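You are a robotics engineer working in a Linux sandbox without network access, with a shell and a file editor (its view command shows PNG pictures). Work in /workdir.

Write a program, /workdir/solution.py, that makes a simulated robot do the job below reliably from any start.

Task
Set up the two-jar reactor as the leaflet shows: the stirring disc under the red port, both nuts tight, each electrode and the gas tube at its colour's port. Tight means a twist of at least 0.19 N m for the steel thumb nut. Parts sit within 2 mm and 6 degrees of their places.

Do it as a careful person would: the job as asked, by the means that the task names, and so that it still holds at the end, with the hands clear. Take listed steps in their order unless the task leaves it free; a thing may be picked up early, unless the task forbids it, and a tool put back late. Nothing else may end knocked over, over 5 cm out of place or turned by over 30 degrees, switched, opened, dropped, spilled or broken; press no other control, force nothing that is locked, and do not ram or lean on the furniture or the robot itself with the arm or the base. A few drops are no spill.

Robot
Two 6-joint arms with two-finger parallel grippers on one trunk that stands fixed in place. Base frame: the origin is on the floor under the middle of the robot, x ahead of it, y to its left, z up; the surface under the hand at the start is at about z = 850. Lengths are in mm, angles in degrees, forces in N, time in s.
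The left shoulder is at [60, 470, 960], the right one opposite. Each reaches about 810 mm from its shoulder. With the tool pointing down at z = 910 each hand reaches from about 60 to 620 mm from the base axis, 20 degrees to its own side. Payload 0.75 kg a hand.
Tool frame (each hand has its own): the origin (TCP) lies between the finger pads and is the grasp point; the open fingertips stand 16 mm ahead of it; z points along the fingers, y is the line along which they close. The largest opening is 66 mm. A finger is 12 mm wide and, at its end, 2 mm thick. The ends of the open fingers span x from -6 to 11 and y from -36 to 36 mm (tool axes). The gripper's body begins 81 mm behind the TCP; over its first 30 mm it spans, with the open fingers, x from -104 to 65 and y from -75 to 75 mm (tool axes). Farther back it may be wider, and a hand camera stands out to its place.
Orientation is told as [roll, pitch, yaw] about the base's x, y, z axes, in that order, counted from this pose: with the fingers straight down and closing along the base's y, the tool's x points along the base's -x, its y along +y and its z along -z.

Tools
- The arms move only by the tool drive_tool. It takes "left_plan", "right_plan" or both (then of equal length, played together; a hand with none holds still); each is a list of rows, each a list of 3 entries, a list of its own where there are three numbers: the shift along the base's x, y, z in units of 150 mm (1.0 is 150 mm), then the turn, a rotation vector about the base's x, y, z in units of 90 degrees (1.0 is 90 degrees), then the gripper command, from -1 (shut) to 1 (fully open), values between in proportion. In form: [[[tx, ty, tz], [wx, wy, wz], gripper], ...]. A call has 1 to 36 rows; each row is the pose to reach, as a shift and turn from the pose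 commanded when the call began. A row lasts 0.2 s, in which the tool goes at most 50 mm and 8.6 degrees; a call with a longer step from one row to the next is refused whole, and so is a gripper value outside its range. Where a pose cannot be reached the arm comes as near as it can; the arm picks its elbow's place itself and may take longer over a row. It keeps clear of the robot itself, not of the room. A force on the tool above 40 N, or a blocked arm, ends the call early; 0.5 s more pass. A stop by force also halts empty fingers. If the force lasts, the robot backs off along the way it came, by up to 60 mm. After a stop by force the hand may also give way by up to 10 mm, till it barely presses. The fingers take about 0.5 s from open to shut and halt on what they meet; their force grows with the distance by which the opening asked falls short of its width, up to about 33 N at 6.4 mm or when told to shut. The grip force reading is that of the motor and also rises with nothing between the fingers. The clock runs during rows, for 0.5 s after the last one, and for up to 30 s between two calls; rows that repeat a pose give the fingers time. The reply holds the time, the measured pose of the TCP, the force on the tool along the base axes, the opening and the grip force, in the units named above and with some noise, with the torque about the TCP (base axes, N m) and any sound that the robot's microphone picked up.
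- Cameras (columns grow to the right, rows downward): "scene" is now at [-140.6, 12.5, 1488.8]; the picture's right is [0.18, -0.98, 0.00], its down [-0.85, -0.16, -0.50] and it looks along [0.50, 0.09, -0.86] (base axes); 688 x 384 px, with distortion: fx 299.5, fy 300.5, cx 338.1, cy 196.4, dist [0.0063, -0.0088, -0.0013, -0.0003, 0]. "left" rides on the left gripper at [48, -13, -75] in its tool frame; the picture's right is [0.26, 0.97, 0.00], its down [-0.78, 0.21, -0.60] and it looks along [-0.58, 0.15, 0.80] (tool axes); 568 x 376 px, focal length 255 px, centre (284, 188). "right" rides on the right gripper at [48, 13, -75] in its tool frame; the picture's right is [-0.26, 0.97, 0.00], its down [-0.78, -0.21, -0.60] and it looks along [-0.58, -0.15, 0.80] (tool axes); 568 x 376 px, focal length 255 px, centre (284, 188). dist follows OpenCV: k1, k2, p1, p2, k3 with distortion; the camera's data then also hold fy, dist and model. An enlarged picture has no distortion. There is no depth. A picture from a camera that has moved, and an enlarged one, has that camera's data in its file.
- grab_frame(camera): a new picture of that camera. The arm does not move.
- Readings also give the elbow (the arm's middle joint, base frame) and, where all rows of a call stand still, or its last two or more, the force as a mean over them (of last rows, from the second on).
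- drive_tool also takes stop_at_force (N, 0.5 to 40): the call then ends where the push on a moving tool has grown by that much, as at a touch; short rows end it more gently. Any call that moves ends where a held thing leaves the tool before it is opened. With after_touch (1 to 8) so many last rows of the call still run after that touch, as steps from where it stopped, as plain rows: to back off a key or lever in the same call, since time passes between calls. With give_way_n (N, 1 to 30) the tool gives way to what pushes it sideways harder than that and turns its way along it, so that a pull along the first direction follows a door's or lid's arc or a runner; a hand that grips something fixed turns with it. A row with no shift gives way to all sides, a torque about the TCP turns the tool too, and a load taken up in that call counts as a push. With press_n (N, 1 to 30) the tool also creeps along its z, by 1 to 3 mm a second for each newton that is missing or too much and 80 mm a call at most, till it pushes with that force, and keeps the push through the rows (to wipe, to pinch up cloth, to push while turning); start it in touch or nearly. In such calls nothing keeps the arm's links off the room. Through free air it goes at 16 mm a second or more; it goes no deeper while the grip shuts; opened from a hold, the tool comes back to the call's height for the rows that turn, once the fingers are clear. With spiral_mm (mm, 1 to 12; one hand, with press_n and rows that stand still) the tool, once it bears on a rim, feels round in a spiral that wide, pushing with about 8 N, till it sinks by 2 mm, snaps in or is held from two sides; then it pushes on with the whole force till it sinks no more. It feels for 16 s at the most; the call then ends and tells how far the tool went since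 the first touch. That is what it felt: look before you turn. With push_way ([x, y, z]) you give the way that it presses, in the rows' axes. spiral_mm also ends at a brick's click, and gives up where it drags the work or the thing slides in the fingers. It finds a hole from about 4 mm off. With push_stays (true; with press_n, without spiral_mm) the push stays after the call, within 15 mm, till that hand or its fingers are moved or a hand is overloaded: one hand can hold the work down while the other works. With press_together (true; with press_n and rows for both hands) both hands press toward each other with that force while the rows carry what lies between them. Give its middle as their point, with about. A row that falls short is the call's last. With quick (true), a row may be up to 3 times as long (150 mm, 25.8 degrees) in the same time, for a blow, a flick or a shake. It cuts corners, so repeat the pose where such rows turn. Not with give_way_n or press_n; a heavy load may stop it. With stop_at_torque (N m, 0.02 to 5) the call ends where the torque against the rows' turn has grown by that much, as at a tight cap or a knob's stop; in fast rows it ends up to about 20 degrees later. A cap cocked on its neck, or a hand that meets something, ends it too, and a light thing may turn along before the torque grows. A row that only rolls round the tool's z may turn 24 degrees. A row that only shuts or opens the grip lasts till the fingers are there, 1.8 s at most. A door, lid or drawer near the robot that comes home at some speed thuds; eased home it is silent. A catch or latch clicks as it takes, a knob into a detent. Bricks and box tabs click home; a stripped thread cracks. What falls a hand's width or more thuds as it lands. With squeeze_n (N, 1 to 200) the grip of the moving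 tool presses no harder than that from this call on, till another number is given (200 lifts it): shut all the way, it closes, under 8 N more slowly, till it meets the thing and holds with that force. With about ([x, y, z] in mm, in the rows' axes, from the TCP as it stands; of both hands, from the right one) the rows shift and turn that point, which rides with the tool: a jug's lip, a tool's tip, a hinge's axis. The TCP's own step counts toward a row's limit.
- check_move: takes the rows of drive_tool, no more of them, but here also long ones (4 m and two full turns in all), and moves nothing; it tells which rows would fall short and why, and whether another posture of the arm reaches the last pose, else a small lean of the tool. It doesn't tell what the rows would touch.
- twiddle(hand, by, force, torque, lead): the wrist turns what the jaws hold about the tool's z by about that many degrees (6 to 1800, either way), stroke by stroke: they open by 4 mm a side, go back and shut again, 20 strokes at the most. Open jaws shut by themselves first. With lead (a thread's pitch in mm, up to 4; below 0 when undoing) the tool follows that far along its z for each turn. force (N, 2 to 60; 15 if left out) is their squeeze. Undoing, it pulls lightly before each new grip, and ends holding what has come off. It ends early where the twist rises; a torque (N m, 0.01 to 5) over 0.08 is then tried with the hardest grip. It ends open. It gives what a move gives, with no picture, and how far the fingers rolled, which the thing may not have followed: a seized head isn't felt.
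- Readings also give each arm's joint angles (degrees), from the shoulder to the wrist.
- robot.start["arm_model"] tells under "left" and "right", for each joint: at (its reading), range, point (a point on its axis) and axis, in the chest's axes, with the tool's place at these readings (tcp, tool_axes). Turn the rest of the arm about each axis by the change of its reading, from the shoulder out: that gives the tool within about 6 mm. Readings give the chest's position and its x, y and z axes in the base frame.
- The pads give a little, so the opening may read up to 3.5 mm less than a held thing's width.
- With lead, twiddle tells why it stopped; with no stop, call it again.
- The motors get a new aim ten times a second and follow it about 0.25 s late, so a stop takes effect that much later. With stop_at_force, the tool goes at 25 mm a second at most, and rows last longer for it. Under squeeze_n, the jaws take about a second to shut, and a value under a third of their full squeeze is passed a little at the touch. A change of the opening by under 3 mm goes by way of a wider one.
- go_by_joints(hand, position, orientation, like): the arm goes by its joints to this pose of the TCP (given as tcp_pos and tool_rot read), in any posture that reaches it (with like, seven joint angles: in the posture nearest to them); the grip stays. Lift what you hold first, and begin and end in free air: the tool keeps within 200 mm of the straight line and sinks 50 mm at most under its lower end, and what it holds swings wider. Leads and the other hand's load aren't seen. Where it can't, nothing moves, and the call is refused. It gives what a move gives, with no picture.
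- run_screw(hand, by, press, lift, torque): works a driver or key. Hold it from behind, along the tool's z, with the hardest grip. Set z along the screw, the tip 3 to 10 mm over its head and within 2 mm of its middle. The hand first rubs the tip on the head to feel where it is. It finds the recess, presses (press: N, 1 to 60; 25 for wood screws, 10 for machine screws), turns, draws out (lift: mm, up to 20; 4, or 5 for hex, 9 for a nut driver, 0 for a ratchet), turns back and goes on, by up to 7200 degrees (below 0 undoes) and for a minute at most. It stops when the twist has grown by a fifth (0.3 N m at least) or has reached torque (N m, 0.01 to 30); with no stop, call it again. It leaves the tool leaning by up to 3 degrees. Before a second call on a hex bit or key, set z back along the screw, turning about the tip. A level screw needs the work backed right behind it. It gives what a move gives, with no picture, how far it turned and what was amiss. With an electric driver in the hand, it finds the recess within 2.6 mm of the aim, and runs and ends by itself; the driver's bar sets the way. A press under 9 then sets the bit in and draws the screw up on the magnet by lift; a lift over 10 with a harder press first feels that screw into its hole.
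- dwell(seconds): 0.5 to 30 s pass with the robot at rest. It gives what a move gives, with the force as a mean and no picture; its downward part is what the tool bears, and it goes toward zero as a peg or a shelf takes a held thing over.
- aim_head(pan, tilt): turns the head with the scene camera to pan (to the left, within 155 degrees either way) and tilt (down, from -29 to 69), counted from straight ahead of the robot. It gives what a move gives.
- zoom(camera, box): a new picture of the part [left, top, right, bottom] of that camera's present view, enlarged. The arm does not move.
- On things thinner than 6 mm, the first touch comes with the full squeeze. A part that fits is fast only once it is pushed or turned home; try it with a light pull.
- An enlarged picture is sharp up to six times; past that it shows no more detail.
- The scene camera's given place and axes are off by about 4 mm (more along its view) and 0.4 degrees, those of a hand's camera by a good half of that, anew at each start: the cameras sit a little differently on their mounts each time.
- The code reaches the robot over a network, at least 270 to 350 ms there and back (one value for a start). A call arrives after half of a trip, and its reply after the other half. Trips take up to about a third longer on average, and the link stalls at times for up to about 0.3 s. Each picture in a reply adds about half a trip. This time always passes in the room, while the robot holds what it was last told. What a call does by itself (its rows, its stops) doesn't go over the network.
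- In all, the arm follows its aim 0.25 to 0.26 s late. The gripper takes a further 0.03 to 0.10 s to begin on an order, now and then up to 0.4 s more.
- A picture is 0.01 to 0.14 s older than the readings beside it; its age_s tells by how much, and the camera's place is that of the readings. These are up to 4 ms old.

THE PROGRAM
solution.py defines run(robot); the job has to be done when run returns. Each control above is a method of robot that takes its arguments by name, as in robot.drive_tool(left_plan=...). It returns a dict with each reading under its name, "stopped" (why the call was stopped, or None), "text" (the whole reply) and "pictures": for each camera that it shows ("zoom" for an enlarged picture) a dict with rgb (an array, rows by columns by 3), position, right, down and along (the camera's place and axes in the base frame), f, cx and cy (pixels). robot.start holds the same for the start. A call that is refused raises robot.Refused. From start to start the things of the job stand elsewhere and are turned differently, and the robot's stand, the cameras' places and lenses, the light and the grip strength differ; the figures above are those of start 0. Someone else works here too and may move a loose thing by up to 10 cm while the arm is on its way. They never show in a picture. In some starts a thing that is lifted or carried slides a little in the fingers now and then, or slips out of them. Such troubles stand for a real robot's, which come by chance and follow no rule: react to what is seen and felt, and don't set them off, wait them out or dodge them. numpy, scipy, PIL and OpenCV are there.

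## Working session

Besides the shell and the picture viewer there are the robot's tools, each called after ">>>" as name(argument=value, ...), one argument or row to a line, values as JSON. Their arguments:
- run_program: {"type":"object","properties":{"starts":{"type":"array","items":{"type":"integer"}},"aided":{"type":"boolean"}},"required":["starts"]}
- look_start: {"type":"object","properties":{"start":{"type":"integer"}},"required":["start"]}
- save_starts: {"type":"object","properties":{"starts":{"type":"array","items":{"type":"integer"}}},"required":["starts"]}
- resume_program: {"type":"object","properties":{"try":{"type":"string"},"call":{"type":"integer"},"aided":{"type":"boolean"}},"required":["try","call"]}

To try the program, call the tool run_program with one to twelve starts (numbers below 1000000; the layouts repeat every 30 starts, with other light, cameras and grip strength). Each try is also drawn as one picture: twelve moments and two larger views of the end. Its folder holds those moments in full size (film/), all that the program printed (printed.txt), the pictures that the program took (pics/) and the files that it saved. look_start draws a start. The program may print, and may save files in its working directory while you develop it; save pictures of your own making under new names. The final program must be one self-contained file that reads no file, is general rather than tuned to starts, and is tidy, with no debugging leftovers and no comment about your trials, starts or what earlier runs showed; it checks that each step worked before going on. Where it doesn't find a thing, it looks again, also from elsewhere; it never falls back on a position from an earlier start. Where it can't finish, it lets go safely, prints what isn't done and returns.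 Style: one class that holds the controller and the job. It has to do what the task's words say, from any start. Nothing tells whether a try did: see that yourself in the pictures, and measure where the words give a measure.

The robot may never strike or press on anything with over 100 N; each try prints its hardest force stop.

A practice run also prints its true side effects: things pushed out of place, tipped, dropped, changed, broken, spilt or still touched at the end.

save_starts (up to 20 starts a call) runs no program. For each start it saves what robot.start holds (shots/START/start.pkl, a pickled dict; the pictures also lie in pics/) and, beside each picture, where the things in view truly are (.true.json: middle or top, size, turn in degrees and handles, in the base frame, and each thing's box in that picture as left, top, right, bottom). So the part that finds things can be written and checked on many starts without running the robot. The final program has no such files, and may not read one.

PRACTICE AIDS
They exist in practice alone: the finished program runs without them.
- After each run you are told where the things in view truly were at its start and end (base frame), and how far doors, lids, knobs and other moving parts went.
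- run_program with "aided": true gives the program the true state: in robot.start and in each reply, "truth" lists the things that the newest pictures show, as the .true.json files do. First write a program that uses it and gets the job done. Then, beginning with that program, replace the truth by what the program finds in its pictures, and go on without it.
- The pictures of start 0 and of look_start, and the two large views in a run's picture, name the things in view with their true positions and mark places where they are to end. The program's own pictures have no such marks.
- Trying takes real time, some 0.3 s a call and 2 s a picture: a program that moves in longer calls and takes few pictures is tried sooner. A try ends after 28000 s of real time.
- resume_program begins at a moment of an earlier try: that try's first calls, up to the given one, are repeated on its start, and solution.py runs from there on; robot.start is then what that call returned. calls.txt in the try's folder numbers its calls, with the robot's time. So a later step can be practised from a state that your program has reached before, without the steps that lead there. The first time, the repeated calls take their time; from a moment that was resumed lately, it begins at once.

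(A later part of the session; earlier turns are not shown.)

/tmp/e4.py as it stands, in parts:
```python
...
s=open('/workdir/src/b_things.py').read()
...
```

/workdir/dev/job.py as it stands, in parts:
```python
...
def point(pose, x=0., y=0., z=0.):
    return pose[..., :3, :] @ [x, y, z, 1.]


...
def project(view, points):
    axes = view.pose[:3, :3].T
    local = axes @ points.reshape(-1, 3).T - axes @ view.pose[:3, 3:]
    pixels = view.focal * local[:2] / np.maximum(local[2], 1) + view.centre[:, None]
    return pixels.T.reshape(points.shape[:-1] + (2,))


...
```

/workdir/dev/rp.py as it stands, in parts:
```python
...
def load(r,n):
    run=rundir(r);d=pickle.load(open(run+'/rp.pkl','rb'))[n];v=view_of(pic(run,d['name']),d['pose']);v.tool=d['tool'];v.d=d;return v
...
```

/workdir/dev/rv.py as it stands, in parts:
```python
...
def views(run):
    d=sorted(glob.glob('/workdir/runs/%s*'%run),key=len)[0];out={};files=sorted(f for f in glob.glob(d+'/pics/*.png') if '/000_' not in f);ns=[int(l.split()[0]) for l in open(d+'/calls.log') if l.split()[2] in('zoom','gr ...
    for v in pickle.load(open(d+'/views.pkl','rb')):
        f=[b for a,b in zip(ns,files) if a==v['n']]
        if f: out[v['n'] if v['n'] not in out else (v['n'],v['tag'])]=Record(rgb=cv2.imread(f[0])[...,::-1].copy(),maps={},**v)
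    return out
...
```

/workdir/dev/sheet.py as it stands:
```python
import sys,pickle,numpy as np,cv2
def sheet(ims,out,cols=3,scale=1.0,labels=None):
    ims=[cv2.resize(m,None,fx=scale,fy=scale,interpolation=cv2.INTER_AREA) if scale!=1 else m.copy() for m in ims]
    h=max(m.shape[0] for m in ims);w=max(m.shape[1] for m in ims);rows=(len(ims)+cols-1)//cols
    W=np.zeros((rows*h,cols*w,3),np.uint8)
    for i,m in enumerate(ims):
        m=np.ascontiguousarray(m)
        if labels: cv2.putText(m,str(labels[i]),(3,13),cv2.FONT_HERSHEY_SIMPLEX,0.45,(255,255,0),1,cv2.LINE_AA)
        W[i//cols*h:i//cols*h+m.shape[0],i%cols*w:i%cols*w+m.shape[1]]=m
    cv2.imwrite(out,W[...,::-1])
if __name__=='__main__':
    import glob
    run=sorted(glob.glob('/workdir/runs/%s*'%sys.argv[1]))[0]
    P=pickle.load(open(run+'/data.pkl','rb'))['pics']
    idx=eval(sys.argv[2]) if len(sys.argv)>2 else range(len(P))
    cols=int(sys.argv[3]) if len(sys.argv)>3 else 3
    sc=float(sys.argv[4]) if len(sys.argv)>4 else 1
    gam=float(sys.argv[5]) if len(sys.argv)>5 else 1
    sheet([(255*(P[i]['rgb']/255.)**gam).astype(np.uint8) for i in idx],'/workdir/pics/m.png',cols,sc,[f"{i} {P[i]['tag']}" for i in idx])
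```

```bash
cd /workdir; cat src/c_vision.py
```

```text
# ---------------------------------------------------------------- fitting outlines to pictures

DIRECTIONS = compass(8)[:, :2, X].astype(np.float32)


def view_of(picture, pose):
    """A picture with its lens, its camera's pose and what hides things in it."""
    return Record(rgb=picture['rgb'], focal=picture['f'], pose=pose, covers=[], maps={},
                  centre=np.array([picture['cx'], picture['cy']]))


def told_pose(picture):
    return framed(np.c_[picture['right'], picture['down'], picture['along']], picture['position'])


def project(view, points):
    axes = view.pose[:3, :3].T
    local = axes @ points.reshape(-1, 3).T - axes @ view.pose[:3, 3:]
    pixels = view.focal * local[:2] / np.maximum(local[2], 1) + view.centre[:, None]
    return pixels.T.reshape(points.shape[:-1] + (2,))


def in_frame(view, pixels, border=3):
    return ((pixels > border) & (pixels < np.array(view.rgb.shape[1::-1]) - border)).all(-1)


def edge_field(rgb, blur):
    """Squared colour gradient as a vector of twice its angle, so that its sign doesn't count."""
    smooth = cv2.GaussianBlur(np.sqrt(rgb.astype(np.float32) + 8), (0, 0), blur)
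    gx, gy = (cv2.Scharr(smooth, cv2.CV_32F, k, 1 - k, scale=1 / 32) for k in (1, 0))
    add = np.ones((1, 3), np.float32)
    return np.dstack([cv2.transform(gx * gx - gy * gy, add), cv2.transform(2 * gx * gy, add)])


def edges(view, blur):
    """The view's edge field in units of its grain."""
    if blur not in view.maps:
        field = edge_field(view.rgb, blur)
        view.maps[blur] = field / (6 * np.median(norm(field[::3, ::3], axis=2)) + 1e-4 / blur ** 2)
    return view.maps[blur]


def softened(field):
    """An edge field in which all clear edges count alike."""
    return field / (np.hypot(field[..., :1], field[..., 1:]) + 2)


def doubled(normals):
    x, y = normals[..., 0], normals[..., 1]
    return np.stack([x * x - y * y, 2 * x * y], -1)


def sample(image, pixels, method=cv2.INTER_LINEAR):
    pixels = pixels.astype(np.float32)
    return cv2.remap(image, pixels[..., 0], pixels[..., 1], method)


def posed_outline(bodies, eye):
    points, tangents = [], []
    for b in bodies:
        p, t = outline(b.solids, point(inv(b.pose), *eye))
        points.append(carry(b.pose, p))
        tangents.append(t @ b.pose[:3, :3].T)
    return np.vstack(points), np.vstack(tangents)


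def contour(view, bodies, others=()):
    """Points and tangents of the bodies' outlines that show in the view."""
    eye = view.pose[:3, 3]
    points, tangents = posed_outline(bodies, eye)
    shown = in_frame(view, project(view, points))
    shown[shown] = ~hidden([*bodies, *others, *view.covers], eye, points[shown])
    return points[shown], tangents[shown]


def pixel_normals(view, points, tangents):
    pixels = project(view, points)
    along = unit(project(view, points + .01 * tangents) - pixels)
    return pixels, along[..., ::-1] * [-1, 1]


def edge_peaks(view, pixels, normals, reach, blur):
    """Offsets and strengths of the edges that cross the normals within reach."""
    steps = np.arange(-reach, reach + .1, .5)
    field = sample(edges(view, blur), pixels[:, None] + steps[:, None] * normals[:, None],
                   cv2.INTER_CUBIC)
    across = (field * doubled(normals)[:, None]).sum(2)
    before, at, after = across[:, :-2], across[:, 1:-1], across[:, 2:]
    peak = (at > before) & (at >= after) & (at > .75 * norm(field[:, 1:-1], axis=2))
    offset = steps[1:-1] + .25 * (before - after) / np.minimum(before - 2 * at + after, -1e-9)
    at = np.where(peak, at, 0)
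    return np.where(peak, offset, 0), at / (at + 1.5) * (1 + .15 * np.log1p(at ** .5))


def edges_within(view, reach):
    """For each of 8 directions, the clearest edge across it within reach pixels."""
    if ('within', reach) not in view.maps:
        field = softened(edges(view, 1.))
        planes = np.maximum(DIRECTIONS @ field.reshape(-1, 2).T, 0).reshape(8, *field.shape[:2])
        form = cv2.getStructuringElement(cv2.MORPH_ELLIPSE, (2 * reach + 1,) * 2)
        planes = np.array([cv2.dilate(plane ** 2, form) for plane in planes])
        planes -= .4 * planes.mean(0)
        planes[:, [0, -1]] = planes[:, :, [0, -1]] = planes.mean()
        view.maps['within', reach] = planes
    return view.maps['within', reach]


def pixel_slopes(view, points, normals, pivot):
    """How far each pixel moves along its normal when the points shift and turn about pivot."""
    local = (points - view.pose[:3, 3]) @ view.pose[:3, :3]
    ray = np.c_[normals, -(normals * local[:, :2]).sum(1) / local[:, 2]] * view.focal / local[:, 2:]
    ray = ray @ view.pose[:3, :3].T
    return np.c_[ray, np.cross(points - pivot, ray)]


def motion(step, pivot):
    return nudged(shift(*pivot), step) @ shift(*-pivot)


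def moved(bodies, T):
    return [body(b.name, b.solids, T @ b.pose) for b in bodies]


def leaders(points, apart, most):
    """The indices of the first few points that keep apart from each other."""
    rest, chosen = np.arange(len(points)), []
    while len(rest) and len(chosen) < most:
        chosen.append(rest[0])
        rest = rest[norm(points[rest] - points[rest[0]], axis=1) > apart]
    return chosen


def rough_steps(view, bodies, pivot, cov, others=()):
    """Searches the view for the bodies as far as cov allows, with ever narrower tolerance."""
    points, tangents = contour(view, bodies, others)
    if len(points) < 8:
        return np.zeros((1, 6))
    dice = np.random.default_rng(0)
    keep = dice.permutation(len(points))[:250]
    points, normals = points[keep], pixel_normals(view, points[keep], tangents[keep])[1]
    direction = (doubled(normals) @ DIRECTIONS.T).argmax(1)
    root = np.linalg.cholesky(cov)
    slopes = pixel_slopes(view, points, normals, pivot) @ root / len(points) ** .5
    sizes, ways = np.linalg.svd(slopes, full_matrices=False)[1:]
    best, scatter = np.zeros((1, 6)), np.full(6, 1.2)
    for reach in (9, 6, 4, 3, 2, 1):
        if reach > max(sizes[0], 1):
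            continue
        volume = np.maximum(2 * scatter * sizes / reach, 1).prod()
        count = int(min(60 * len(best) ** .5 * volume, 5000))
        tries = np.r_[best, np.resize(best, (count, 6)) + scatter * dice.normal(size=(count, 6))]
        steps = tries @ ways @ root.T
        turns = Rotation.from_rotvec(steps[:, 3:]).as_matrix()
        pixels = project(view, (points - pivot) @ turns.swapaxes(1, 2) + steps[:, None, :3] + pivot)
        u, v = (np.clip(pixels[..., k] + .5, 0, view.rgb.shape[1 - k] - 1).astype(int)
                for k in (0, 1))
        score = edges_within(view, reach)[direction, v, u].mean(1) - .002 * (tries ** 2).sum(1)
        tries = tries[np.argsort(-score)]
        best = np.r_[tries[leaders(tries * sizes, 3, 6)], tries[:5 * reach]]
        scatter = np.minimum(.4 * reach / sizes, .6)
    return best[leaders(best * sizes, 3, 5)] @ ways @ root.T


FINE = ((4, 1.), (2.5, 1.), (1.5, .7))
COARSE = ((5, 1.2),) + FINE


def fit(views, bodies, pivot, cov, others=(), step=np.zeros(6), rounds=FINE):
    """The rigid step about pivot that lays the bodies' outlines on the views' edges.

    cov tells how far off the bodies may be. The result holds the step, its covariance, the share
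    of the outline that lies on an edge, and the number of outline points in view.
    """
    prior = inv(cov)
    for reach, blur in rounds:
        T = motion(step, pivot)
        found = []
        for view in views:
            points, tangents = contour(view, moved(bodies, T), others)
            if len(points):
                pixels, normals = pixel_normals(view, points, tangents)
                found.append((view, carry(inv(T), points), pixels, normals,
                              *edge_peaks(view, pixels, normals, reach + 1, blur)))
        for width in reach * np.array([.7, .5, .35]):
            T = motion(step, pivot)
            weight, pull, hits, count = prior.copy(), -prior @ step, 0., 0
            for view, points, pixels, normals, offsets, strengths in found:
                points = carry(T, points)
                misses = offsets - ((project(view, points) - pixels) * normals).sum(1)[:, None]
                trust = strengths / (1 + (misses / width) ** 2) ** 2
                pick = np.arange(len(points)), trust.argmax(1)
                slopes = pixel_slopes(view, points, normals, pivot + step[:3])
                weighted = slopes.T * trust[pick] / (4 * width) ** 2
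                weight += weighted @ slopes
                pull += weighted @ misses[pick]
                near = abs(misses[pick]) < max(1, view.focal / 700)
                hits += np.minimum(strengths[pick], 1) @ near
                count += len(points)
            step = step + np.linalg.solve(weight, pull)
    return Record(step=step, cov=inv(weight), score=hits / max(count, 1), count=count)


def search(views, bodies, pivot, cov, others=()):
    """Like fit, for bodies that may be many pixels off in the first view."""
    options = []
    for step in rough_steps(views[0], bodies, pivot, cov, others):
        options.append(fit(views, bodies, pivot, cov, others, step, COARSE))
        if options[-1].score > .68:
            break
    return max(options, key=lambda found: found.score - .004 * found.step @ inv(cov) @ found.step)


def votes(view, bodies, spots, tile, shades=(), most=60):
    """The share of the bodies' outline that lies on edges when they are shifted to each spot."""
    if 'soft' not in view.maps:
        view.maps['soft'] = softened(edges(view, 1.))
    shares = np.zeros(len(spots))
    tiles = spots[:, :2] // tile @ [1, 1000]
    for here in (tiles == k for k in np.unique(tiles)):
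        centre = spots[here].mean(0)
        eye = view.pose[:3, 3] - centre
        points, tangents = posed_outline(bodies, eye)
        shown = np.flatnonzero(~hidden([*bodies, *shades], eye, points))
        shown = shown[np.linspace(0, len(shown) - 1, min(most, len(shown))).astype(int)]
        normals = doubled(pixel_normals(view, points[shown] + centre, tangents[shown])[1])
        field = sample(view.maps['soft'], project(view, points[shown] + spots[here, None]))
        shares[here] = np.einsum('ijk,jk->i', field, normals) / len(shown)
    return shares


def board_place(view, bodies, shades):
    """Where the work frame's origin lies in the base frame, by a view of the scene camera."""
    spots = np.stack(np.meshgrid(np.arange(150, 620, 5.), np.arange(-300, 400, 5.), MAT_HEIGHT),
                     -1).reshape(-1, 3)
    origin = spots[votes(view, bodies, spots, 120, shades, 500).argmax()]
    T = shift(*origin)
    found = fit([view], moved(bodies, T), origin, spread((5, 5, 3), .4), moved(shades, T))
    return origin + found.step[:3], found.score


# ---------------------------------------------------------------- finding the loose parts

def past_mat(spots):
    """How far spots lie outside the mat, and the way out across its nearest edge."""
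    over = spots @ MAT.normals[[0, 1, 3, 4]].T - MAT.bounds[[0, 1, 3, 4]]
    return over.max(-1), MAT.normals[[0, 1, 3, 4]][over.argmax(-1)]


def free_ground(terrain, step, room):
    """Spots on the mat and on the table around it with that much room about them."""
    spots = grid((-110, 300), (-520, 600), step)
    spots[:, Z] = np.where(past_mat(spots)[0] < 0, 0, TABLE)
    return spots[clearance(terrain, spots * [1, 1, 0] + 2 * UP) >= min(room, MARGINS[-1])]


def in_sight(view, points, things):
    """Which points the view shows from near enough and steeply enough."""
    eye = view.pose[:3, 3]
    distance = norm(eye - points, axis=1)
    shown = (in_frame(view, project(view, points), 8) & (distance < 420)
             & (eye[Z] - points[:, Z] > .55 * distance))
    shown[shown] = ~hidden([*things, *view.covers], eye, points[shown])
    return shown


def near_colour(view, points, colour, reach):
    """Which points show within reach of a patch of that colour."""
    hsv = cv2.cvtColor(view.rgb, cv2.COLOR_RGB2HSV)
    mask = sum(cv2.inRange(hsv, low, high) for low, high in COLOURS[colour])
    mask = cv2.morphologyEx(mask, cv2.MORPH_OPEN, np.ones((2, 2), np.uint8))
    apart = cv2.distanceTransform((mask == 0).astype(np.uint8), cv2.DIST_L2, 3)
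    u, v = np.clip(project(view, points).round().astype(int), 0, np.array(mask.shape[::-1]) - 1).T
    return apart[v, u] < reach * view.focal / norm(points - view.pose[:3, 3], axis=1) + 1


def resting_poses(name, fallen):
    """The ways in which a part may stand or lie with its mark over the origin."""
    look = LOOKS[name]
    headings = compass(18 if name in ('jar', *SMALL_PARTS) else 90)
    if fallen:
        return headings @ shift(z=look.lying) @ spin(Y, np.pi / 2) @ shift(*-look.mark)
    return headings @ shift(*-look.mark[:2]) if name == 'lid' else np.eye(4)[None]


def hints(view, name, spots, poses, things):
    """The places and poses at which the view may show a part, the likeliest first."""
    look = LOOKS[name]
    marks = spots + point(poses[0], *look.mark)
    likely = in_sight(view, marks, [])
    if look.colour:
        likely[likely] = near_colour(view, marks[likely], look.colour, look.reach)
    spots, marks = spots[likely], marks[likely]
    shares = np.array([votes(view, [part(name, pose)], spots, 80) for pose in poses])
    best = shares.max(0)
    order = np.argsort(-best)[:(best > look.hint).sum()]
    order = order[in_sight(view, marks[order], things)]
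    found = []
    for k in order[leaders(spots[order], .7 * GRIPS[name].width, 4)]:
        found.append(part(name, shift(*spots[k]) @ poses[shares[:, k].argmax()]))
        found[-1].share = best[k]
    return found


def leanings(thing):
    """The poses that a thing may have at its place: lying any way round, or leaning off the mat."""
    if thing.name in SMALL_PARTS and lean(thing.pose) > 45:
        centre = shift(*middle(thing))
        return centre @ compass(16) @ inv(centre) @ thing.pose
    foot = skin(thing.solids[:1], 8)[:, X].max()
    spot = thing.pose[:3, 3]
    over, outward = past_mat(spot)
    if thing.name not in ('jar', 'collar', 'disc') or not -8 < over < foot + 3:
        return [thing.pose]
    over = np.clip(over, 0, foot)
    slope = -TABLE / (foot + over)
    tipped = np.r_[0, 0, -slope * over, slope * np.cross(UP, outward)]
    flat = shift(*spot[:2])
    return flat, shift(z=TABLE) @ flat, nudged(flat, tipped)


def matched(view, thing, others, doubt):
    """The best fit of a resting thing to a close view, no farther off than about doubt."""
    options = []
    for guess in (part(thing.name, pose) for pose in leanings(thing)):
        centre = middle(guess)
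        tipped = 2 < lean(guess.pose) < 45
        cov = spread((doubt, doubt, 1.2 if tipped else .6), (5, 5, 2) if tipped else (.6, .6, 6))
        found = search([view], [guess], centre, cov, others)
        found.pose = motion(found.step, centre) @ guess.pose
        options.append(found)
    return max(options, key=lambda found: found.score)


def confirms(name, found):
    """Whether a fit shows that a part is where it is expected."""
    return found.count > 25 and found.score > LOOKS[name].expected


def convincing(view, name, found, others):
    """Whether a fit shows a part where none was known."""
    look = LOOKS[name]
    mark = carry(found.pose, look.mark[None])
    if found.count <= 25 or found.score <= look.match:
        return False
    if look.colour and not near_colour(view, mark, look.colour, look.reach)[0]:
        return False
    return (name not in LOOK_ALIKES
            or matched(view, part(LOOK_ALIKES[name], found.pose), others, 3).score < found.score)
```

```bash
cd /workdir; cat src/a_geometry.py; cat dev/wrap.py; cat dev/rp.py; cat dev/rv.py; cat dev/t_cock.py; cat dev/t_pull.py; cat dev/t_shut.py
```

```text
"""Sets up the two-jar reactor.

Lengths are in mm, poses are 4 x 4 matrices. The work frame has its origin on the mat under the
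middle of the stand, x away from the robot, y to the left and z up. The joint readings are off by
some degrees, so each arm is calibrated against the set-up board in every picture that it takes.
"""
from contextlib import suppress
from copy import copy
from functools import cache
from types import SimpleNamespace as Record

import cv2
import numpy as np
from numpy.linalg import inv, norm
from scipy.spatial.transform import Rotation

cv2.setNumThreads(1)

DEG = np.pi / 180
X, Y, Z = 0, 1, 2
UP = np.array([0., 0., 1.])


# ---------------------------------------------------------------- poses

def shift(x=0., y=0., z=0.):
    """A shift; an array of x gives an array of poses."""
    T = np.zeros(np.shape(x) + (4, 4)) + np.eye(4)
    T[..., X, 3], T[..., Y, 3], T[..., Z, 3] = x, y, z
    return T


def spin(axis, angle):
    """A turn about a coordinate axis; an array of angles gives an array of poses."""
    i, j = (axis + 1) % 3, (axis + 2) % 3
    T = np.tile(np.eye(4), np.shape(angle) + (1, 1))
    T[..., i, i] = T[..., j, j] = np.cos(angle)
    T[..., j, i] = np.sin(angle)
    T[..., i, j] = -np.sin(angle)
    return T


@cache
def compass(count):
    """That many turns about z, evenly spread."""
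    return spin(Z, np.arange(count) * 2 * np.pi / count)


def framed(axes, origin):
    T = shift(*origin)
    T[:3, :3] = Rotation.from_matrix(axes).as_matrix()
    return T


def gap(goal, pose):
    """The shift and the rotation vector that take pose to goal."""
    turn = Rotation.from_matrix(goal[:3, :3] @ pose[:3, :3].T).as_rotvec()
    return np.r_[goal[:3, 3] - pose[:3, 3], turn]


def nudged(pose, step):
    """The pose after a shift and a turn about its own origin, both in the outer axes."""
    T = shift(*(pose[:3, 3] + step[:3]))
    T[:3, :3] = cv2.Rodrigues(np.array(step[3:], float))[0] @ pose[:3, :3]
    return T


def carry(pose, points):
    return points @ pose[..., :3, :3].swapaxes(-1, -2) + pose[..., None, :3, 3]


def point(pose, x=0., y=0., z=0.):
    return pose[..., :3, :] @ [x, y, z, 1.]


def unit(v):
    return v / (norm(v, axis=-1, keepdims=True) + 1e-12)


def lean(pose):
    """Degrees between the pose's z and the vertical."""
    return np.arccos(np.clip(pose[..., 2, 2], -1, 1)) / DEG


def grid(xs, ys, step, height=0.):
    x, y = np.meshgrid(np.arange(*xs, step), np.arange(*ys, step))
    return np.c_[x.ravel(), y.ravel(), np.full(x.size, height)]


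def spread(shifts, degrees):
    """Covariance of a pose from its standard deviations."""
    return np.diag(np.r_[np.broadcast_to(shifts, 3), np.broadcast_to(degrees, 3) * DEG] ** 2)


def turned_spread(cov, pose):
    """A covariance told in the axes of pose, in the outer axes."""
    R = np.kron(np.eye(2), pose[:3, :3])
    return R @ cov @ R.T


# ---------------------------------------------------------------- solids

def tube(radius, low, high, bore=0., x=0., y=0.):
    return Record(kind='tube', a=np.array([x, y, low], float), b=np.array([x, y, high], float),
                  radius=radius, bore=bore, skins={})


def rod(a, b, radius):
    """A cylinder whose ends show no edge."""
    return Record(kind='rod', a=np.array(a, float), b=np.array(b, float), radius=radius, bore=0.,
                  skins={})


def ring(radius, z, x=0., y=0.):
    """A circle on a level face: a hole's rim or a colour mark."""
    return Record(kind='ring', a=np.array([x, y, z], float), radius=radius)


def block(low, high, corner=0.):
    return Record(kind='block', a=np.array(low, float), b=np.array(high, float), corner=corner,
                  normals=np.r_[np.eye(3), -np.eye(3)], bounds=np.r_[high, np.negative(low)],
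                  skins={})


def wedge(faces):
    """A convex solid given by rows (normal, bound); it only hides what lies behind it."""
    faces = np.array(faces, float)
    return Record(kind='wedge', normals=faces[:, :3], bounds=faces[:, 3])


def wire(a, b):
    return Record(kind='wire', a=np.array(a, float), b=np.array(b, float))


def body(name, solids, pose=None):
    return Record(name=name, solids=solids, pose=np.eye(4) if pose is None else pose)


def without(bodies, *some):
    return [b for b in bodies if not any(b is one for one in some)]


def outline(solids, eye):
    """Points and tangents of the edges and silhouettes of solids, as seen from eye."""
    points, tangents = [], []

    def circle(centre, radius):
        turns = compass(int(11 * radius ** .5))
        points.append(centre + radius * turns[:, :3, X])
        tangents.append(turns[:, :3, Y])

    def line(a, b, trim=0.):
        length = norm(b - a)
        if length > 2 * trim + 1:
            count = int(3 * length ** .5)
            along = trim + (length - 2 * trim) * (np.arange(count)[:, None] + .5) / count
            points.append(a + along * (b - a) / length)
            tangents.append(np.tile((b - a) / length, (count, 1)))

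    for s in solids:
        if s.kind == 'ring':
            circle(s.a, s.radius)
        elif s.kind == 'wire':
            line(s.a, s.b)
        elif s.kind == 'block':
            for k in range(3):
                for first in (s.a, s.b):
                    for second in (s.a, s.b):
                        ends = np.array([s.a, s.b])
                        ends[:, k - 1], ends[:, k - 2] = first[k - 1], second[k - 2]
                        line(*ends, s.corner)
        elif s.kind in ('tube', 'rod'):
            if s.kind == 'tube':
                for radius in filter(None, (s.radius, s.bore)):
                    circle(s.a, radius)
                    circle(s.b, radius)
            axis = unit(s.b - s.a)
            side = eye - s.a - (eye - s.a) @ axis * axis
            c = s.radius / (norm(side) + 1e-9)
            if c < 1:
                across = np.cross(axis, unit(side)) * (1 - c * c) ** .5
                for offset in (c * unit(side) + across, c * unit(side) - across):
                    line(s.a + s.radius * offset, s.b + s.radius * offset)
    return np.vstack(points), np.vstack(tangents)


def hidden(bodies, eye, points):
    """Which points some body hides from eye."""
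    covered = np.zeros(len(points), bool)
    for b in bodies:
        back = inv(b.pose)
        start = point(back, *eye)
        rays = carry(back, points) - start
        length = norm(rays, axis=1)
        rays /= length[:, None]
        for s in b.solids:
            if s.kind in ('block', 'wedge'):
                slope = rays @ s.normals.T + 1e-9
                cross = (s.bounds - s.normals @ start) / slope
                enter = np.where(slope < 0, cross, 0).max(1)
                leave = np.where(slope > 0, cross, length[:, None]).min(1)
                covered |= np.minimum(leave, length) - np.maximum(enter, 0) > .4
            elif s.kind in ('tube', 'rod'):
                axis = unit(s.b - s.a)
                height, slope = (start - s.a) @ axis, rays @ axis + 1e-9
                ends = np.sort([-height / slope, (norm(s.b - s.a) - height) / slope], axis=0)
                enter, leave = np.maximum(ends[0], 0), np.minimum(ends[1], length)
                side, flat = start - s.a - height * axis, rays - slope[:, None] * axis
                A, B = (flat * flat).sum(1) + 1e-12, flat @ side
                radii = np.array([[s.radius - .05], [s.bore + .05]])
                root = np.sqrt(np.maximum(B * B - A * (side @ side - radii ** 2), 0))
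                inside = np.minimum((root - B) / A, leave) - np.maximum((-root - B) / A, enter)
                covered |= inside[0] - np.maximum(inside[1], 0) > .4
    return covered


def skin(solids, step):
    """Points on the surfaces of solids, about step apart."""
    def spaced(low, high):
        return np.linspace(low, high, int(np.ceil(abs(high - low) / step)) + 1)

    def surface(s):
        if s.kind == 'block':
            lines = list(map(spaced, s.a, s.b))
            faces = [lines[:k] + [[s.a[k], s.b[k]]] + lines[k + 1:] for k in range(3)]
            return [np.stack(np.meshgrid(*face), -1).reshape(-1, 3) for face in faces]
        axis = unit(s.b - s.a)
        u = unit(np.cross(axis, [1, .001, 0]))
        t = np.linspace(0, 2 * np.pi, 4 * max(2, int(1.8 * s.radius / step)), endpoint=False)
        radial = np.cos(t)[:, None] * u + np.sin(t)[:, None] * np.cross(axis, u)
        return ([s.a + h * axis + s.radius * radial for h in spaced(0, norm(s.b - s.a))]
                + [end + r * radial for end in (s.a, s.b) for r in spaced(s.bore, s.radius)])

    solids = [s for s in solids if s.kind in ('block', 'tube', 'rod')]
    for s in solids:
        if step not in s.skins:
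            s.skins[step] = np.vstack(surface(s))
    return np.vstack([s.skins[step] for s in solids])


# ---------------------------------------------------------------- the arm and its hand

SIDES = {'left': 1, 'right': -1}
AXES = (Z, Y, Y, Z, Y, Z)
LINKS = np.array([[0, 0, 0], [59.55, 0, 300], [0, 0, 300], [0, 0, 0], [0, 0, 0], [0, 0, 199.7]])
JOINT_RANGE = np.array([[-120, -95, 23, -160, 14, -165], [120, 64, 170, 160, 120, 165]]) * DEG
FRICTION_LAG = np.array([.17, .6, .33, .12, .12, .12]) * DEG
CREEP_ROWS = 4
EASY_REACH = 580.
LONGEST_ROW = np.array([48, 8.2 * DEG])
DOWN = spin(Y, np.pi)
WIDEST = 66.
FINGER_TIP = 16.
PAD_MIDDLE = 3.7
FINGER_EDGE = 8.6

# An arm's errors: 6 joint offsets, 7 link shifts, the base's and the tool's turn, and a small
# remainder of the pose that holds only near the present posture.
OFFSETS, SHIFTS, BASE_TURN, TOOL_TURN, REMAINDER = (
    slice(0, 6), slice(6, 27), slice(27, 30), slice(30, 33), slice(33, 39))
ERROR_SIZES = np.r_[[3 * DEG] * 6, [10] * 3, [2.5] * 15, [3] * 3, [.4 * DEG] * 3, [.3 * DEG] * 3,
                    [.4] * 3, [.12 * DEG] * 3]


def forward(joints, errors=np.zeros(39)):
    """The tool's pose from the shoulder, and how it changes with each of the errors."""
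    shifts = errors[SHIFTS].reshape(7, 3)
    frames = [nudged(np.eye(4), np.r_[shifts[0], errors[BASE_TURN]])]
    pivots = []
    for axis, angle, link in zip(AXES, joints + errors[OFFSETS], LINKS + shifts[1:]):
        pivots.append((frames[-1][:3, axis], frames[-1][:3, 3]))
        frames.append(frames[-1] @ spin(axis, angle) @ shift(*link))
    tool = frames[-1] @ nudged(np.eye(4), np.r_[0, 0, 0, errors[TOOL_TURN]])
    pivots += [(axis, shifts[0]) for axis in np.eye(3)]
    axes, centres = np.array(pivots).swapaxes(0, 1)
    swings = np.c_[np.cross(axes, tool[:3, 3] - centres), axes].T
    slopes = np.zeros((6, 39))
    slopes[:, OFFSETS], slopes[:, BASE_TURN] = swings[:, :6], swings[:, 6:]
    slopes[:3, SHIFTS] = np.hstack([frame[:3, :3] for frame in frames])
    slopes[3:, TOOL_TURN] = tool[:3, :3]
    slopes[:, REMAINDER] = np.eye(6)
    return nudged(tool, errors[REMAINDER]), slopes


def inverse(tool):
    """Joint angles, elbow up, for tool poses told from the shoulder."""
    upper, fore = norm(LINKS[1]), norm(LINKS[2])
    bend = np.arctan2(LINKS[1, X], LINKS[1, Z])
    wrist = point(tool, z=-LINKS[5, Z])
    span = norm(wrist, axis=-1)
    waist = np.arctan2(wrist[..., Y], wrist[..., X])
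    slant = np.arccos(wrist[..., Z] / span)
    spare = (upper ** 2 - fore ** 2) / span
    shoulder = slant - np.arccos(np.clip((span + spare) / (2 * upper), -1, 1)) - bend
    forearm = slant + np.arccos(np.clip((span - spare) / (2 * fore), -1, 1))
    M = spin(Y, -forearm) @ spin(Z, -waist) @ tool
    return np.stack([waist, shoulder, forearm - shoulder, np.arctan2(M[..., 1, 2], M[..., 0, 2]),
                     lean(M) * DEG, np.arctan2(M[..., 2, 1], -M[..., 2, 0])], -1)


def camera_mount(side):
    axes = np.array([[.256, .9667, 0], [-.7756, .2054, -.5968], [-.577, .1527, .8024]])
    if side < 0:
        axes *= [[-1, 1, -1], [1, -1, 1], [1, -1, 1]]
    return framed(axes.T, (47.6, -12.66 * side, -74.8))


def finger_edges(opening):
    """The sharp edges of the fingertips, in the tool frame."""
    wires = []
    for s in (-1, 1):
        front = np.array([8.56, s * (opening / 2 - .11), 16.])
        back = np.array([-1.17, s * (opening / 2 - .11), 16.1])
        outer = front + [0, s * 2.19, 0]
        inner_way, outer_way = np.array([-.361, s * .1, -1]), np.array([.202, s * .428, -1])
        wires += [wire(front - [1.5, 0, 0], back + [1.5, 0, 0]),
                  wire(back + 2 * inner_way, back + 55 * inner_way),
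                  wire(outer + 2 * outer_way, outer + 28 * outer_way)]
    return wires


def finger_covers(opening):
    """Convex covers of the fingers, a little too large."""
    return [wedge([[0, 0, 1, 16.6], [0, 0, -1, 85], [-1, 0, .37, 7.8], [1, 0, .29, 13.9],
                   [0, -s, -.08, -opening / 2 - .7], [0, s, .47, opening / 2 + 10.4]])
            for s in (-1, 1)]


HAND_BODY = skin([block((-18, -75, -105), (18, 75, -81)), block((-33, -38, -140), (25, 38, -81)),
                  block((45, -23, -92), (65, 23, -70)), block((-104, -21, -135), (-50, 21, -86)),
                  rod((0, 0, -140), (0, 0, -235), 36)], 12)


def hand_points(opening):
    """Points on the hand in the tool frame, and the room that each of them likes to have."""
    points = []
    for back in (0, 3, 6, 9, 12, 15, 18, 21, 25, 32, 40, 50, 62, 75, 88):
        low, high = -1.2 - .37 * min(back, 60), 8.6 + .22 * back + .15 * max(back - 32, 0)
        thick = min(2.2 + .45 * back, 26)
        points += [(x, s * (opening / 2 + y), FINGER_TIP - back) for s in (-1, 1)
                   for x in np.linspace(low, min(high, 28), 5) for y in (.1 * back, thick)]
    points = np.r_[points, HAND_BODY]
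    return points, np.interp(points[:, Z], [-80, FINGER_TIP], [13, 4])


def fingertips(opening):
    points = hand_points(opening)[0]
    return points[points[:, Z] == FINGER_TIP]


def straight(start, goal):
    """The straight way between two poses, as a function from 0 to 1."""
    step = gap(goal, start)
    return lambda t: nudged(start, t * step)


def stepped(way, pace, least=1):
    """Poses along a way, one for each row, that start and stop gently."""
    marks = [way(t) for t in np.linspace(0, 1, 9)]
    steps = np.array([gap(b, a) for a, b in zip(marks, marks[1:])])
    rows = 8 * max(norm(steps[:, :3], axis=1).max() / pace,
                   norm(steps[:, 3:], axis=1).max() / (6 * DEG))
    if rows < .02 and not least:
        return []
    speeds = np.r_[.4, np.ones(int(rows)), .4] if rows > 1 else np.ones(1)
    speeds = np.r_[.4, speeds[1:-1], 1, .4] if speeds.sum() < rows else speeds
    return [way(t) for t in np.cumsum(speeds) / speeds.sum()]
import sys,pickle,time,os
sys.path.insert(0,'/workdir/dev')
from job import *
import job,lay
np.set_printoptions(precision=1,suppress=True,linewidth=250,floatmode='fixed')
NAMES={'cell jar':'jar','stirring disc':'disc','sealing collar':'collar','cell lid':'lid','steel thumb nut':'nut','bushing':'bushing','working electrode':'red','reference electrode':'green','counter electrode':'yellow','gas tube':'blue','salt bridge':'bridge'}
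class Proxy:
    def __init__(s,robot): s.r=robot;s.start=robot.start;s.Refused=robot.Refused;s.n=0;s.truth={};s.f=open('calls.log','w');s.t=0;s.pics=0;s.keep(robot.start)
    def keep(s,r):
        s.now=r.get('truth') or []
        if isinstance(s.now,dict): s.now=s.now.get('things',[])
        for t in s.now: s.truth[(t['name'],tuple(np.round(np.array(t['centre'])/1)))]=t
    def __getattr__(s,k):
        def call(**kw):
            s.n+=1;r=getattr(s.r,k)(**kw);s.keep(r);s.t=r.get('time_s',s.t);s.pics+=bool(r.get('pictures'))
            print(s.n,s.t,k,{a:(len(b) if 'plan' in a else b) for a,b in kw.items()},r['stopped'],'|',' / '.join(l for l in r['text'].split('\n') if not l.startswith(('left_','right_','chest','head','time_s')))[:600],file=s.f,flush=True)
            return r
        return call
def fmt(x):
    if isinstance(x,np.ndarray):
        if x.shape==(6,): x=x*[1,1,1,57.3,57.3,57.3]
        if x.shape==(4,4): x=np.r_[x[:3,3],Rotation.from_matrix(x[:3,:3]).as_euler('xyz',degrees=True)]
        return '['+' '.join('%.1f'%v for v in x.ravel())+']'
    if isinstance(x,Record) and hasattr(x,'score'): return 'sc %.2f n %d %s'%(x.score,x.count,fmt(x.step))
    if isinstance(x,float): return '%.2f'%x
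    return str(x)
def overlay(view,bodies,others=()):
    img=view.rgb.copy()
    for u in project(view,contour(view,bodies,others)[0]): cv2.circle(img,(int(u[0]*16),int(u[1]*16)),12,(255,0,255),-1,cv2.LINE_AA,4)
    return img
class Enough(Exception): pass
class Dev(Reactor):
    def __init__(s,robot,state=None):
        s.log=open('log.txt','w');os.makedirs('ov',exist_ok=True);s.views=[]
        if state is None: super().__init__(Proxy(robot))
        else:
            s.robot=Proxy(robot);d=pickle.load(open(state,'rb'));s.robot.n=d.pop('n');s.robot.start=d.pop('start');s.__dict__.update(d);s.ground=piled(bare_table(),[s.board,s.shades[1],*[body('base',[tube(105,-110,-50),tube(70,-50,60)],arm.base) for arm in s.arms]])
    def go(s,most=5):
        s.most=most
        try: s.work()
        except Enough: print('cut off at',s.todo[0].name if s.todo else 'end')
        print('%ds %d pics cpu %d'%(s.robot.t,s.robot.pics,time.process_time()))
    def let_go(s):
        s.most-=1
        if s.most<0 or s.robot.t>2600: raise Enough()
        super().let_go()
    def checkpoint(s):
        d={k:v for k,v in s.__dict__.items() if k not in('robot','log','views','ground')};d['mapped']=(None,None);d['n']=s.robot.n;d['start']=s.robot.start
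        pickle.dump(d,open('ck%d.pkl'%s.robot.n,'wb'));s.trace('checkpoint')
    def trace(s,tag,*items):
        items=list(items)
        if items and hasattr(items[0],'rgb'):
            v,b=items[:2];items=items[2:];cv2.imwrite('ov/%03d_%s.jpg'%(s.robot.n,tag),overlay(v,b)[...,::-1],[1,90])
            s.views.append(dict(n=s.robot.n,tag=tag,pose=v.pose,focal=v.focal,centre=v.centre,covers=v.covers,bodies=[(x.name,x.pose) for x in b]));pickle.dump(s.views,open('views.pkl','wb'))
        print(s.robot.n,'%.0fs'%s.robot.t,tag,*map(fmt,items),file=s.log,flush=True)
        if tag=='trouble': s.truth_now(*NAMES.values(),'jar stand')
    def look(s,arm):
        v=super().look(arm);s.trace('look',v,s.landmarks(),arm.name[0],v.found);return v
    def true_parts(s,origin):
        out=[]
        for t in s.robot.truth.values():
            if t['name'] in NAMES:
                n=NAMES[t['name']];c=np.array(t['centre'])-origin;h=skin(SHAPES[n],8)[:,2].max()
                T=shift(c[0],c[1],t['foot_top_z'][0]-856 if not t['tilt'] else c[2]-h/2)@spin(Z,(t['yaw']+90)*DEG if n in LONG_PARTS else 0)
                if not any(b.name==n and norm(b.pose[:2,3]-T[:2,3])<6 for b in out): out.append(part(n,T))
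        return out
    def step_done(s):
        if not hasattr(s,'org'): return
        s.truth_now(s.todo[0].name,'jar stand');s.checkpoint()
    def survey(s):
        super().survey()
        if not s.robot.truth: return
        s.org=np.r_[lay.stand(list(s.robot.truth.values())),856];T=s.true_parts(s.org);out=[];s.truths=list(s.robot.truth.values())
        for b in s.loose:
            t=min([x for x in T if x.name==b.name] or [b],key=lambda x:norm(middle(x)-middle(b)));e=norm(middle(t)[:2]-middle(b)[:2])
            if e>2.5 or t is b or 2<lean(b.pose): out.append('%s(%d,%d):%.0fmm,%.0fdeg'%(b.name,*b.pose[:2,3],e,lean(b.pose)))
        print('survey %ds %d pics cpu %d'%(s.robot.t,s.robot.pics,time.process_time()),'missing',[n for n in LOOKS if s.missing(n)],*out)
        s.checkpoint()
    def truth_now(s,*names):
        if not hasattr(s,'org'): return
        s.trace('truth',[(NAMES.get(t['name'],t['name']),fmt(np.array(t['centre'])-s.org),t['tilt']) for t in s.robot.now if NAMES.get(t['name'],t['name']) in names])
def old_state(robot,f,cls=None):
    """Loads a checkpoint of an earlier version and fills in what is new."""
    s=(cls or Dev)(robot,f);s.most=5
    for k,v in dict(upset=set(),rockings=0).items(): s.__dict__.setdefault(k,v)
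    for t in s.todo: t.__dict__.setdefault('rocked',False);t.__dict__.setdefault('part',None)
    return s
"""Replays the calibration of a finished run from its pictures; saves each picture's view (work frame)."""
import glob,json
from wrap import *
def pic(run,name):
    j=json.load(open(f'{run}/pics/{name}.json'));j['rgb']=np.ascontiguousarray(cv2.imread(f'{run}/pics/{name}.png')[...,::-1]);return j
def names(run): return sorted([os.path.basename(f)[:-5] for f in glob.glob(run+'/pics/*.json') if 'true' not in f],key=lambda f:int(f.split('_')[0]))
def rundir(r): return sorted(glob.glob('/workdir/runs/%s*'%r),key=len)[0]
class Fake:
    def __init__(s,run):
        s.start=pickle.load(open('/workdir/shots/0/start.pkl','rb'))
    def grab_frame(s,camera): return {'pictures':{camera:s.p}}
def replay(run):
    r=Fake(run);s=Reactor(r);N=[n for n in names(run) if not n.startswith('000')]
    p=pic(run,N[0]);origin,_=board_place(view_of(p,told_pose(p)),[s.board,s.stand],s.shades)
    out={};views={'left':[],'right':[]}
    for arm in s.arms: arm.base=shift(*arm.shoulder-origin);arm.width=66
    for n in N[1:]:
        k=n.split('_')[1];r.p=pic(run,n)
        if k!='zoom':
            arm=s.arms[k=='right'];v=s.look(arm)
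            if len(views[k])<3:
                views[k].append(v)
                if len(views[k])==3: s.find_fingers(arm,views[k])
        else: v=s.picture(arm)
        out[int(n.split('_')[0])]=dict(name=n,pose=v.pose,tool=s.tool(arm),side=arm.side,errors=arm.errors,joints=inverse(arm.read),found=getattr(v,'found',None))
    pickle.dump(out,open(run+'/rp.pkl','wb'))
def load(r,n):
    run=rundir(r);d=pickle.load(open(run+'/rp.pkl','rb'))[n];v=view_of(pic(run,d['name']),d['pose']);v.tool=d['tool'];v.d=d;return v
if __name__=='__main__':
    replay(rundir(sys.argv[1]))
from wrap import *
import glob
def views(run):
    d=sorted(glob.glob('/workdir/runs/%s*'%run),key=len)[0];out={};files=sorted(f for f in glob.glob(d+'/pics/*.png') if '/000_' not in f);ns=[int(l.split()[0]) for l in open(d+'/calls.log') if l.split()[2] in('zoom','grab_frame')]
    for v in pickle.load(open(d+'/views.pkl','rb')):
        f=[b for a,b in zip(ns,files) if a==v['n']]
        if f: out[v['n'] if v['n'] not in out else (v['n'],v['tag'])]=Record(rgb=cv2.imread(f[0])[...,::-1].copy(),maps={},**v)
    return out
def tri(obs):
    A=np.zeros((3,3));b=np.zeros(3)
    for v,uv in obs:
        d=unit(v.pose[:3,:3]@np.r_[(np.array(uv)-v.centre)/v.focal,1]);M=np.eye(3)-np.outer(d,d);A+=M;b+=M@v.pose[:3,3]
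    return np.linalg.solve(A,b)
from rp import *
from sheet import sheet
def views(runs,tags,name=None):
    for run in runs:
        if not os.path.exists(run+'/views.pkl'): continue
        calls=[int(l.split()[0]) for l in open(run+'/calls.txt') if l.split()[3] in('zoom','grab_frame')]
        N=[n for n in names(run) if not n.startswith('000')]
        if len(N)!=len(calls): continue
        m=dict(zip(calls,N))
        for d in pickle.load(open(run+'/views.pkl','rb')):
            if d['tag'].startswith(tags) and (name is None or d['bodies'][0][0] in name) and d['n'] in m:
                v=view_of(pic(run,m[d['n']]),d['pose']);v.covers=d['covers'];v.tool=v.covers[0].pose;v.thing=d['bodies'][0];v.id=run[-11:].replace('start','')+':%d'%d['n'];v.tag=d['tag'];v.run=run;v.n=d['n']
                yield v
def fits_(v,thing,covs):
    out=[];tool=v.tool;pivot=point(tool,PAD_MIDDLE,0,10)
    for c in covs:
        f=search([v],[thing],pivot,turned_spread(spread(*c),tool));f.pose=motion(f.step,pivot)@thing.pose;f.h=inv(tool)@f.pose;out.append(f)
    return out
if __name__=='__main__':
    ims=[];C=[((1.5,.4,1.5),(1,3,.7)),((2,.6,2),(7,7,7))]
    V=[]
    for r,n,t in (('039_start21',647,0),('039_start24',745,25),('039_start24',750,25)):
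        v=load(r,n);v.covers=[body('fingers',finger_covers(14.5),v.tool)];v.thing='bushing',v.tool@inv(grasp('bushing',10.2,t*DEG,0));v.id=r;V.append(v)
    V+=list(views(sorted(glob.glob('/workdir/runs/03[3-6]*')),'held',sys.argv[1:]))
    for v in V:
        a,b=fits_(v,part(*v.thing),C)
        print(v.id,v.thing[0][:3],'%.2f %.2f'%(a.score,b.score),'cock %.1f'%(np.arcsin(b.h[1,2])/DEG),'tilt %.0f'%lean(b.h@DOWN),'foot',fmt(b.h[:3,3]-a.h[:3,3]),end=' | ')
        if abs(b.h[1,2])>.06: ims.append(overlay(v,[part(v.thing[0],b.pose)]))
    sheet([(255*(m/255.)**.6).astype(np.uint8) for m in ims[:12]],'/workdir/pics/m.png',4,.6)
from t_shut import *
def rebase(s,M):
    back=inv(M)
    for arm in s.arms: arm.base=back@arm.base
    for b in [s.shades[1]]+[b for b in s.loose if b.pose[2,3]<-3]: b.pose=back@b.pose
    s.ground=piled(bare_table(),[s.board,s.shades[1],*[body('base',[tube(105,-110,-50),tube(70,-50,60)],arm.base) for arm in s.arms]]);s.mapped=None,None
def cost(s,t):
    step=[q for q in s.todo if q.name==t.name][-1];w=s.detour(t,step)
    return '%.0f %s'%(w.cost,(w.arm.name,w.hold.tilt,w.hold.sway) if w.cost<np.inf else '')
if __name__=='__main__':
  for i,name,at in ((13,'nut',(76,-124)),(22,'bushing',(136.3,-183)),(10,'bushing',(153,-178)),(10,'bushing',(136,-299)),(15,'bushing',(144,-196))):
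    row=[]
    for d in (0,20,30,38):
        s,t=state(i,0,name,at);rebase(s,motion([0,0,0,0,0,-d/520],np.array([20,300,0.])));row.append(cost(s,t))
    print(i,name,at,row,flush=True)
  for T in (shift(0,20),shift(0,35),shift(-20,0)):
    s,t=state(13,0,'nut',(76,-124));s.stand.pose=T;print(fmt(T),cost(s,t))
import sys
from sim import *
def state(i,k,name,at,org=None):
    s=Sim(i);s.plans=[]
    if org is not None:
        for arm in s.arms: arm.base=shift(*arm.shoulder-np.r_[org,856])
        s.ground=piled(bare_table(),[s.board,s.shades[1],*[body('base',[tube(105,-110,-50),tube(70,-50,60)],arm.base) for arm in s.arms]])
    s.placed=[part(t.name,t.seat) for t in s.todo[:k]];s.todo=s.todo[k:]
    s.loose=[b for b in s.loose if b.name in (*PORTS,'bridge')]
    t=part(name,shift(*at,0 if past_mat(np.r_[at,0])[0]<0 else TABLE));s.loose.append(t);return s,t
if __name__=='__main__':
    s,t=state(1,7,'nut',(84,-87));step=s.todo[0]
    def show(tag,f):
        t0=time.time();w=f();print(tag,'%.0f'%w.cost,(w.arm.name,w.hold.tilt,w.hold.sway) if w.cost<np.inf else '','%.1fs'%(time.time()-t0))
    show('direct',lambda:s.plan(t,[step]));show('tight',lambda:s.plan(t,[step],None,True));show('detour',lambda:s.detour(t,step))
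    spots=s.stopovers(t)[0];later=s.terrain(t,s.scene_at(step))
    print([(tuple(p.seat[:2,3]),round(min(s.plan(part('nut',p.seat),[step],later).cost,999))) for p in spots])
    show('spots',lambda:s.plan(t,spots));show('spots tight',lambda:s.plan(t,spots,None,True))
    terrain=s.terrain(t)
    for tight in (0,1):
      for arm in s.arms:
        best=[]
        for h in holds('nut',tight):
            c=s.posture_cost(arm,t.pose@compass(72)@h.pose,33,terrain,tight)
            if np.isfinite(c.min()): best.append((round(c.min()),h.tilt,h.sway,c.argmin()*5))
        print(tight,arm.name,sorted(best)[:8])
```

```bash
cd /workdir/dev; ls ../runs | tail -70 | tr '\n' ' '; cat > t_cock2.py <<'E'
from rp import *
import rv
from sheet import sheet
def heldviews(runs,names):
    for run in runs:
        if not os.path.exists(run+'/views.pkl'): continue
        r=os.path.basename(run)
        try: V=rv.views(r)
        except Exception as e: print(r,e);continue
        for k,v in V.items():
            if v.tag=='held' and v.bodies[0][0] in names:
                v.tool=v.covers[0].pose;v.thing=v.bodies[0];v.id=r[:3]+r[9:]+':%d'%v.n;yield v
if __name__=='__main__':
    V=list(heldviews(sorted(glob.glob('/workdir/runs/03[3-8]*')),sys.argv[1:]))
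    pickle.dump(V,open('held_%s.pkl'%sys.argv[1],'wb'));print(len(V))
E
python3 t_cock2.py bushing; head -5 ../runs/039_start21/calls.txt; ls ../runs/039_start21
```

```text
025_start3 025_start7 025_start8 025_start9 026_start0 026_start1 026_start13 026_start15 026_start19 026_start2 026_start3 026_start4 027_start0 027_start15 027_start19 027_start3 027_start4 027_start5 027_start6 027_start7 028_start3 029_start10 029_start13 029_start16 029_start19 029_start2 029_start3 029_start5 029_start6 029_start7 029_start8 030_start7 031_start7 032_start10 032_start13 032_start2 032_start8 033_start10 033_start13 033_start8 034_start7 035_start1 035_start17 035_start4 035_start7 035_start9 036_start31 036_start34 036_start39 036_start41 036_start42 036_start44 036_start45 036_start46 036_start47 036_start48 037_start31 038_start31 039_start20 039_start21 039_start22 039_start23 039_start24 039_start25 039_start26 039_start27 039_start28 039_start29 039_start40 039_start43 0
1 1.5 s drive_tool
2 3.5 s drive_tool
3 7.5 s drive_tool
4 11.4 s drive_tool
5 11.8 s zoom
calls.txt
film
film.png
pics
printed.txt
rp.pkl
solution.py
```

```bash
cd /workdir/dev; ls ../runs/036_start46 ../runs/036_start46/pics | head -30; head -3 ../runs/036_start46/calls.log | cut -c1-200; python3 -c "
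import rv
V=rv.views('036_start46');print(len(V))
import pickle
W=pickle.load(open('/workdir/runs/036_start46/views.pkl','rb'));print(len(W),set(w['tag'] for w in W))
"; df -h /workdir | tail -1
```

```text
../runs/036_start46:
calls.log
calls.txt
ck1059.pkl
ck1121.pkl
ck1133.pkl
ck1166.pkl
ck1180.pkl
ck1210.pkl
ck1223.pkl
ck1283.pkl
ck1296.pkl
ck1323.pkl
ck701.pkl
ck901.pkl
ck978.pkl
film.png
log.txt
ov
printed.txt
solution.py
views.pkl
1 1.4 drive_tool {'left_plan': 3} None | left joints allow a turn about the tool's z of: [220.0, -120.0]
2 3.3 drive_tool {'right_plan': 5} None | right joints allow a turn about the tool's z of: [210.0, -130.0]
3 7.0 drive_tool {'left_plan': 12} None | left joints allow a turn about the tool's z of: [170.0, -170.0]
0
292 {'sits_collar', 'see_bushing', 'sits_red', 'see_nut', 'sits_yellow', 'see_red', 'sits_bushing', 'see_bridge', 'see_green', 'sits_nut', 'see_yellow', 'see_disc', 'look', 'sits_jar', 'sits_lid', 'sits_disc', 'host', 'sits_blue', 'sits_bridge', 'see_collar', 'sits_green', 'see_jar', 'see_blue', 'held', 'see_lid'}
/dev/vda        252G   14G   68G  18% /ls: cannot access '../runs/036_start46/pics': No such file or directory
```

```bash
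cd /workdir/dev; ls -d ../runs/*/pics | tr '\n' ' '; mkdir -p /workdir/keep; cat > t_held39.py <<'E'
from rp import *
from sheet import sheet
out=[]
for run in sorted(glob.glob('/workdir/runs/039*')):
    D=pickle.load(open(run+'/rp.pkl','rb'));r=os.path.basename(run)
    for n,d in D.items():
        if 'zoom' not in d['name']: continue
        j=json.load(open(f"{run}/pics/{d['name']}.json"))
        v=Record(pose=d['pose'],focal=j['f'],centre=np.array([j['cx'],j['cy']]))
        u=project(v,point(d['tool'],3.7,0,17)[None])[0]
        if norm(u-[284,188])<45 and j['f']>650: out.append((r,n,j['f'],u))
for o in out: print(o[0][-2:],o[1],round(o[2]),end=' | ')
pickle.dump(out,open('held39.pkl','wb'))
ims=[]
for r,n,f,u in out:
    m=(255*(load(r,n).rgb/255.)**.6).astype(np.uint8)[:,84:484].copy();cv2.putText(m,'%s:%d'%(r[-2:],n),(5,35),0,1.2,(255,0,0),3);ims.append(m)
sheet(ims,'/workdir/pics/m.png',9,.45)
E
python3 t_held39.py
```

```text
../runs/037_start31/pics ../runs/038_start31/pics ../runs/039_start20/pics ../runs/039_start21/pics ../runs/039_start22/pics ../runs/039_start23/pics ../runs/039_start24/pics ../runs/039_start25/pics ../runs/039_start26/pics ../runs/039_start27/pics ../runs/039_start28/pics ../runs/039_start29/pics ../runs/039_start40/pics ../runs/039_start43/pics 20 315 1139 | 20 462 970 | 20 480 958 | 20 488 958 | 20 619 1026 | 20 636 1037 | 20 646 1039 | 20 829 1143 | 20 863 1093 | 20 900 1148 | 20 1055 651 | 21 101 1143 | 21 110 901 | 21 212 1187 | 21 502 967 | 21 647 1135 | 21 706 1101 | 21 721 1105 | 21 728 1103 | 21 737 1103 | 21 748 1124 | 21 761 1125 | 21 770 1127 | 21 784 1128 | 21 797 1130 | 21 807 1132 | 21 819 1132 | 21 828 1131 | 21 865 1531 | 21 874 1152 | 22 57 1531 | 22 291 1155 | 22 445 1411 | 22 463 1404 | 22 472 1402 | 22 631 1182 |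 22 851 1158 | 22 893 1078 | 23 227 1143 | 23 370 872 | 23 516 954 | 23 533 944 | 23 542 947 | 23 554 947 | 23 564 949 | 23 573 958 | 23 722 1069 | 23 750 1509 | 23 760 1133 | 23 824 1150 | 23 908 1132 | 24 93 1495 | 24 109 1186 | 24 205 1151 | 24 342 1160 | 24 352 903 | 24 704 1087 | 24 750 1120 | 24 906 1182 | 24 1071 1122 | 25 85 1242 | 25 100 947 | 25 216 1172 | 26 128 1110 | 26 251 1116 | 26 396 894 | 26 595 956 | 26 773 1098 | 26 810 1079 | 26 853 1077 | 26 869 1073 | 27 118 928 | 27 225 1156 | 28 115 1017 | 28 226 1110 | 28 370 947 | 28 520 996 | 28 713 1057 | 28 749 1064 | 28 920 721 | 28 940 698 | 28 1007 1127 | 28 1023 1114 | 28 1033 1112 | 29 54 1531 | 29 98 1531 | 29 143 1102 | 29 244 1299 | 29 274 669 | 29 389 1020 | 29 407 1026 | 29 559 1332 | 29 579 1324 | 29 588 1328 | 29 731 1104 | 29 770 1096 | 29 808 1106 | 40 61 1531 | 40 165 1176 | 40 194 1086 | 40 293 1191 | 40 454 1192 | 43 76 1208 | 43 274 1280 | 43 417 1081 | 
```

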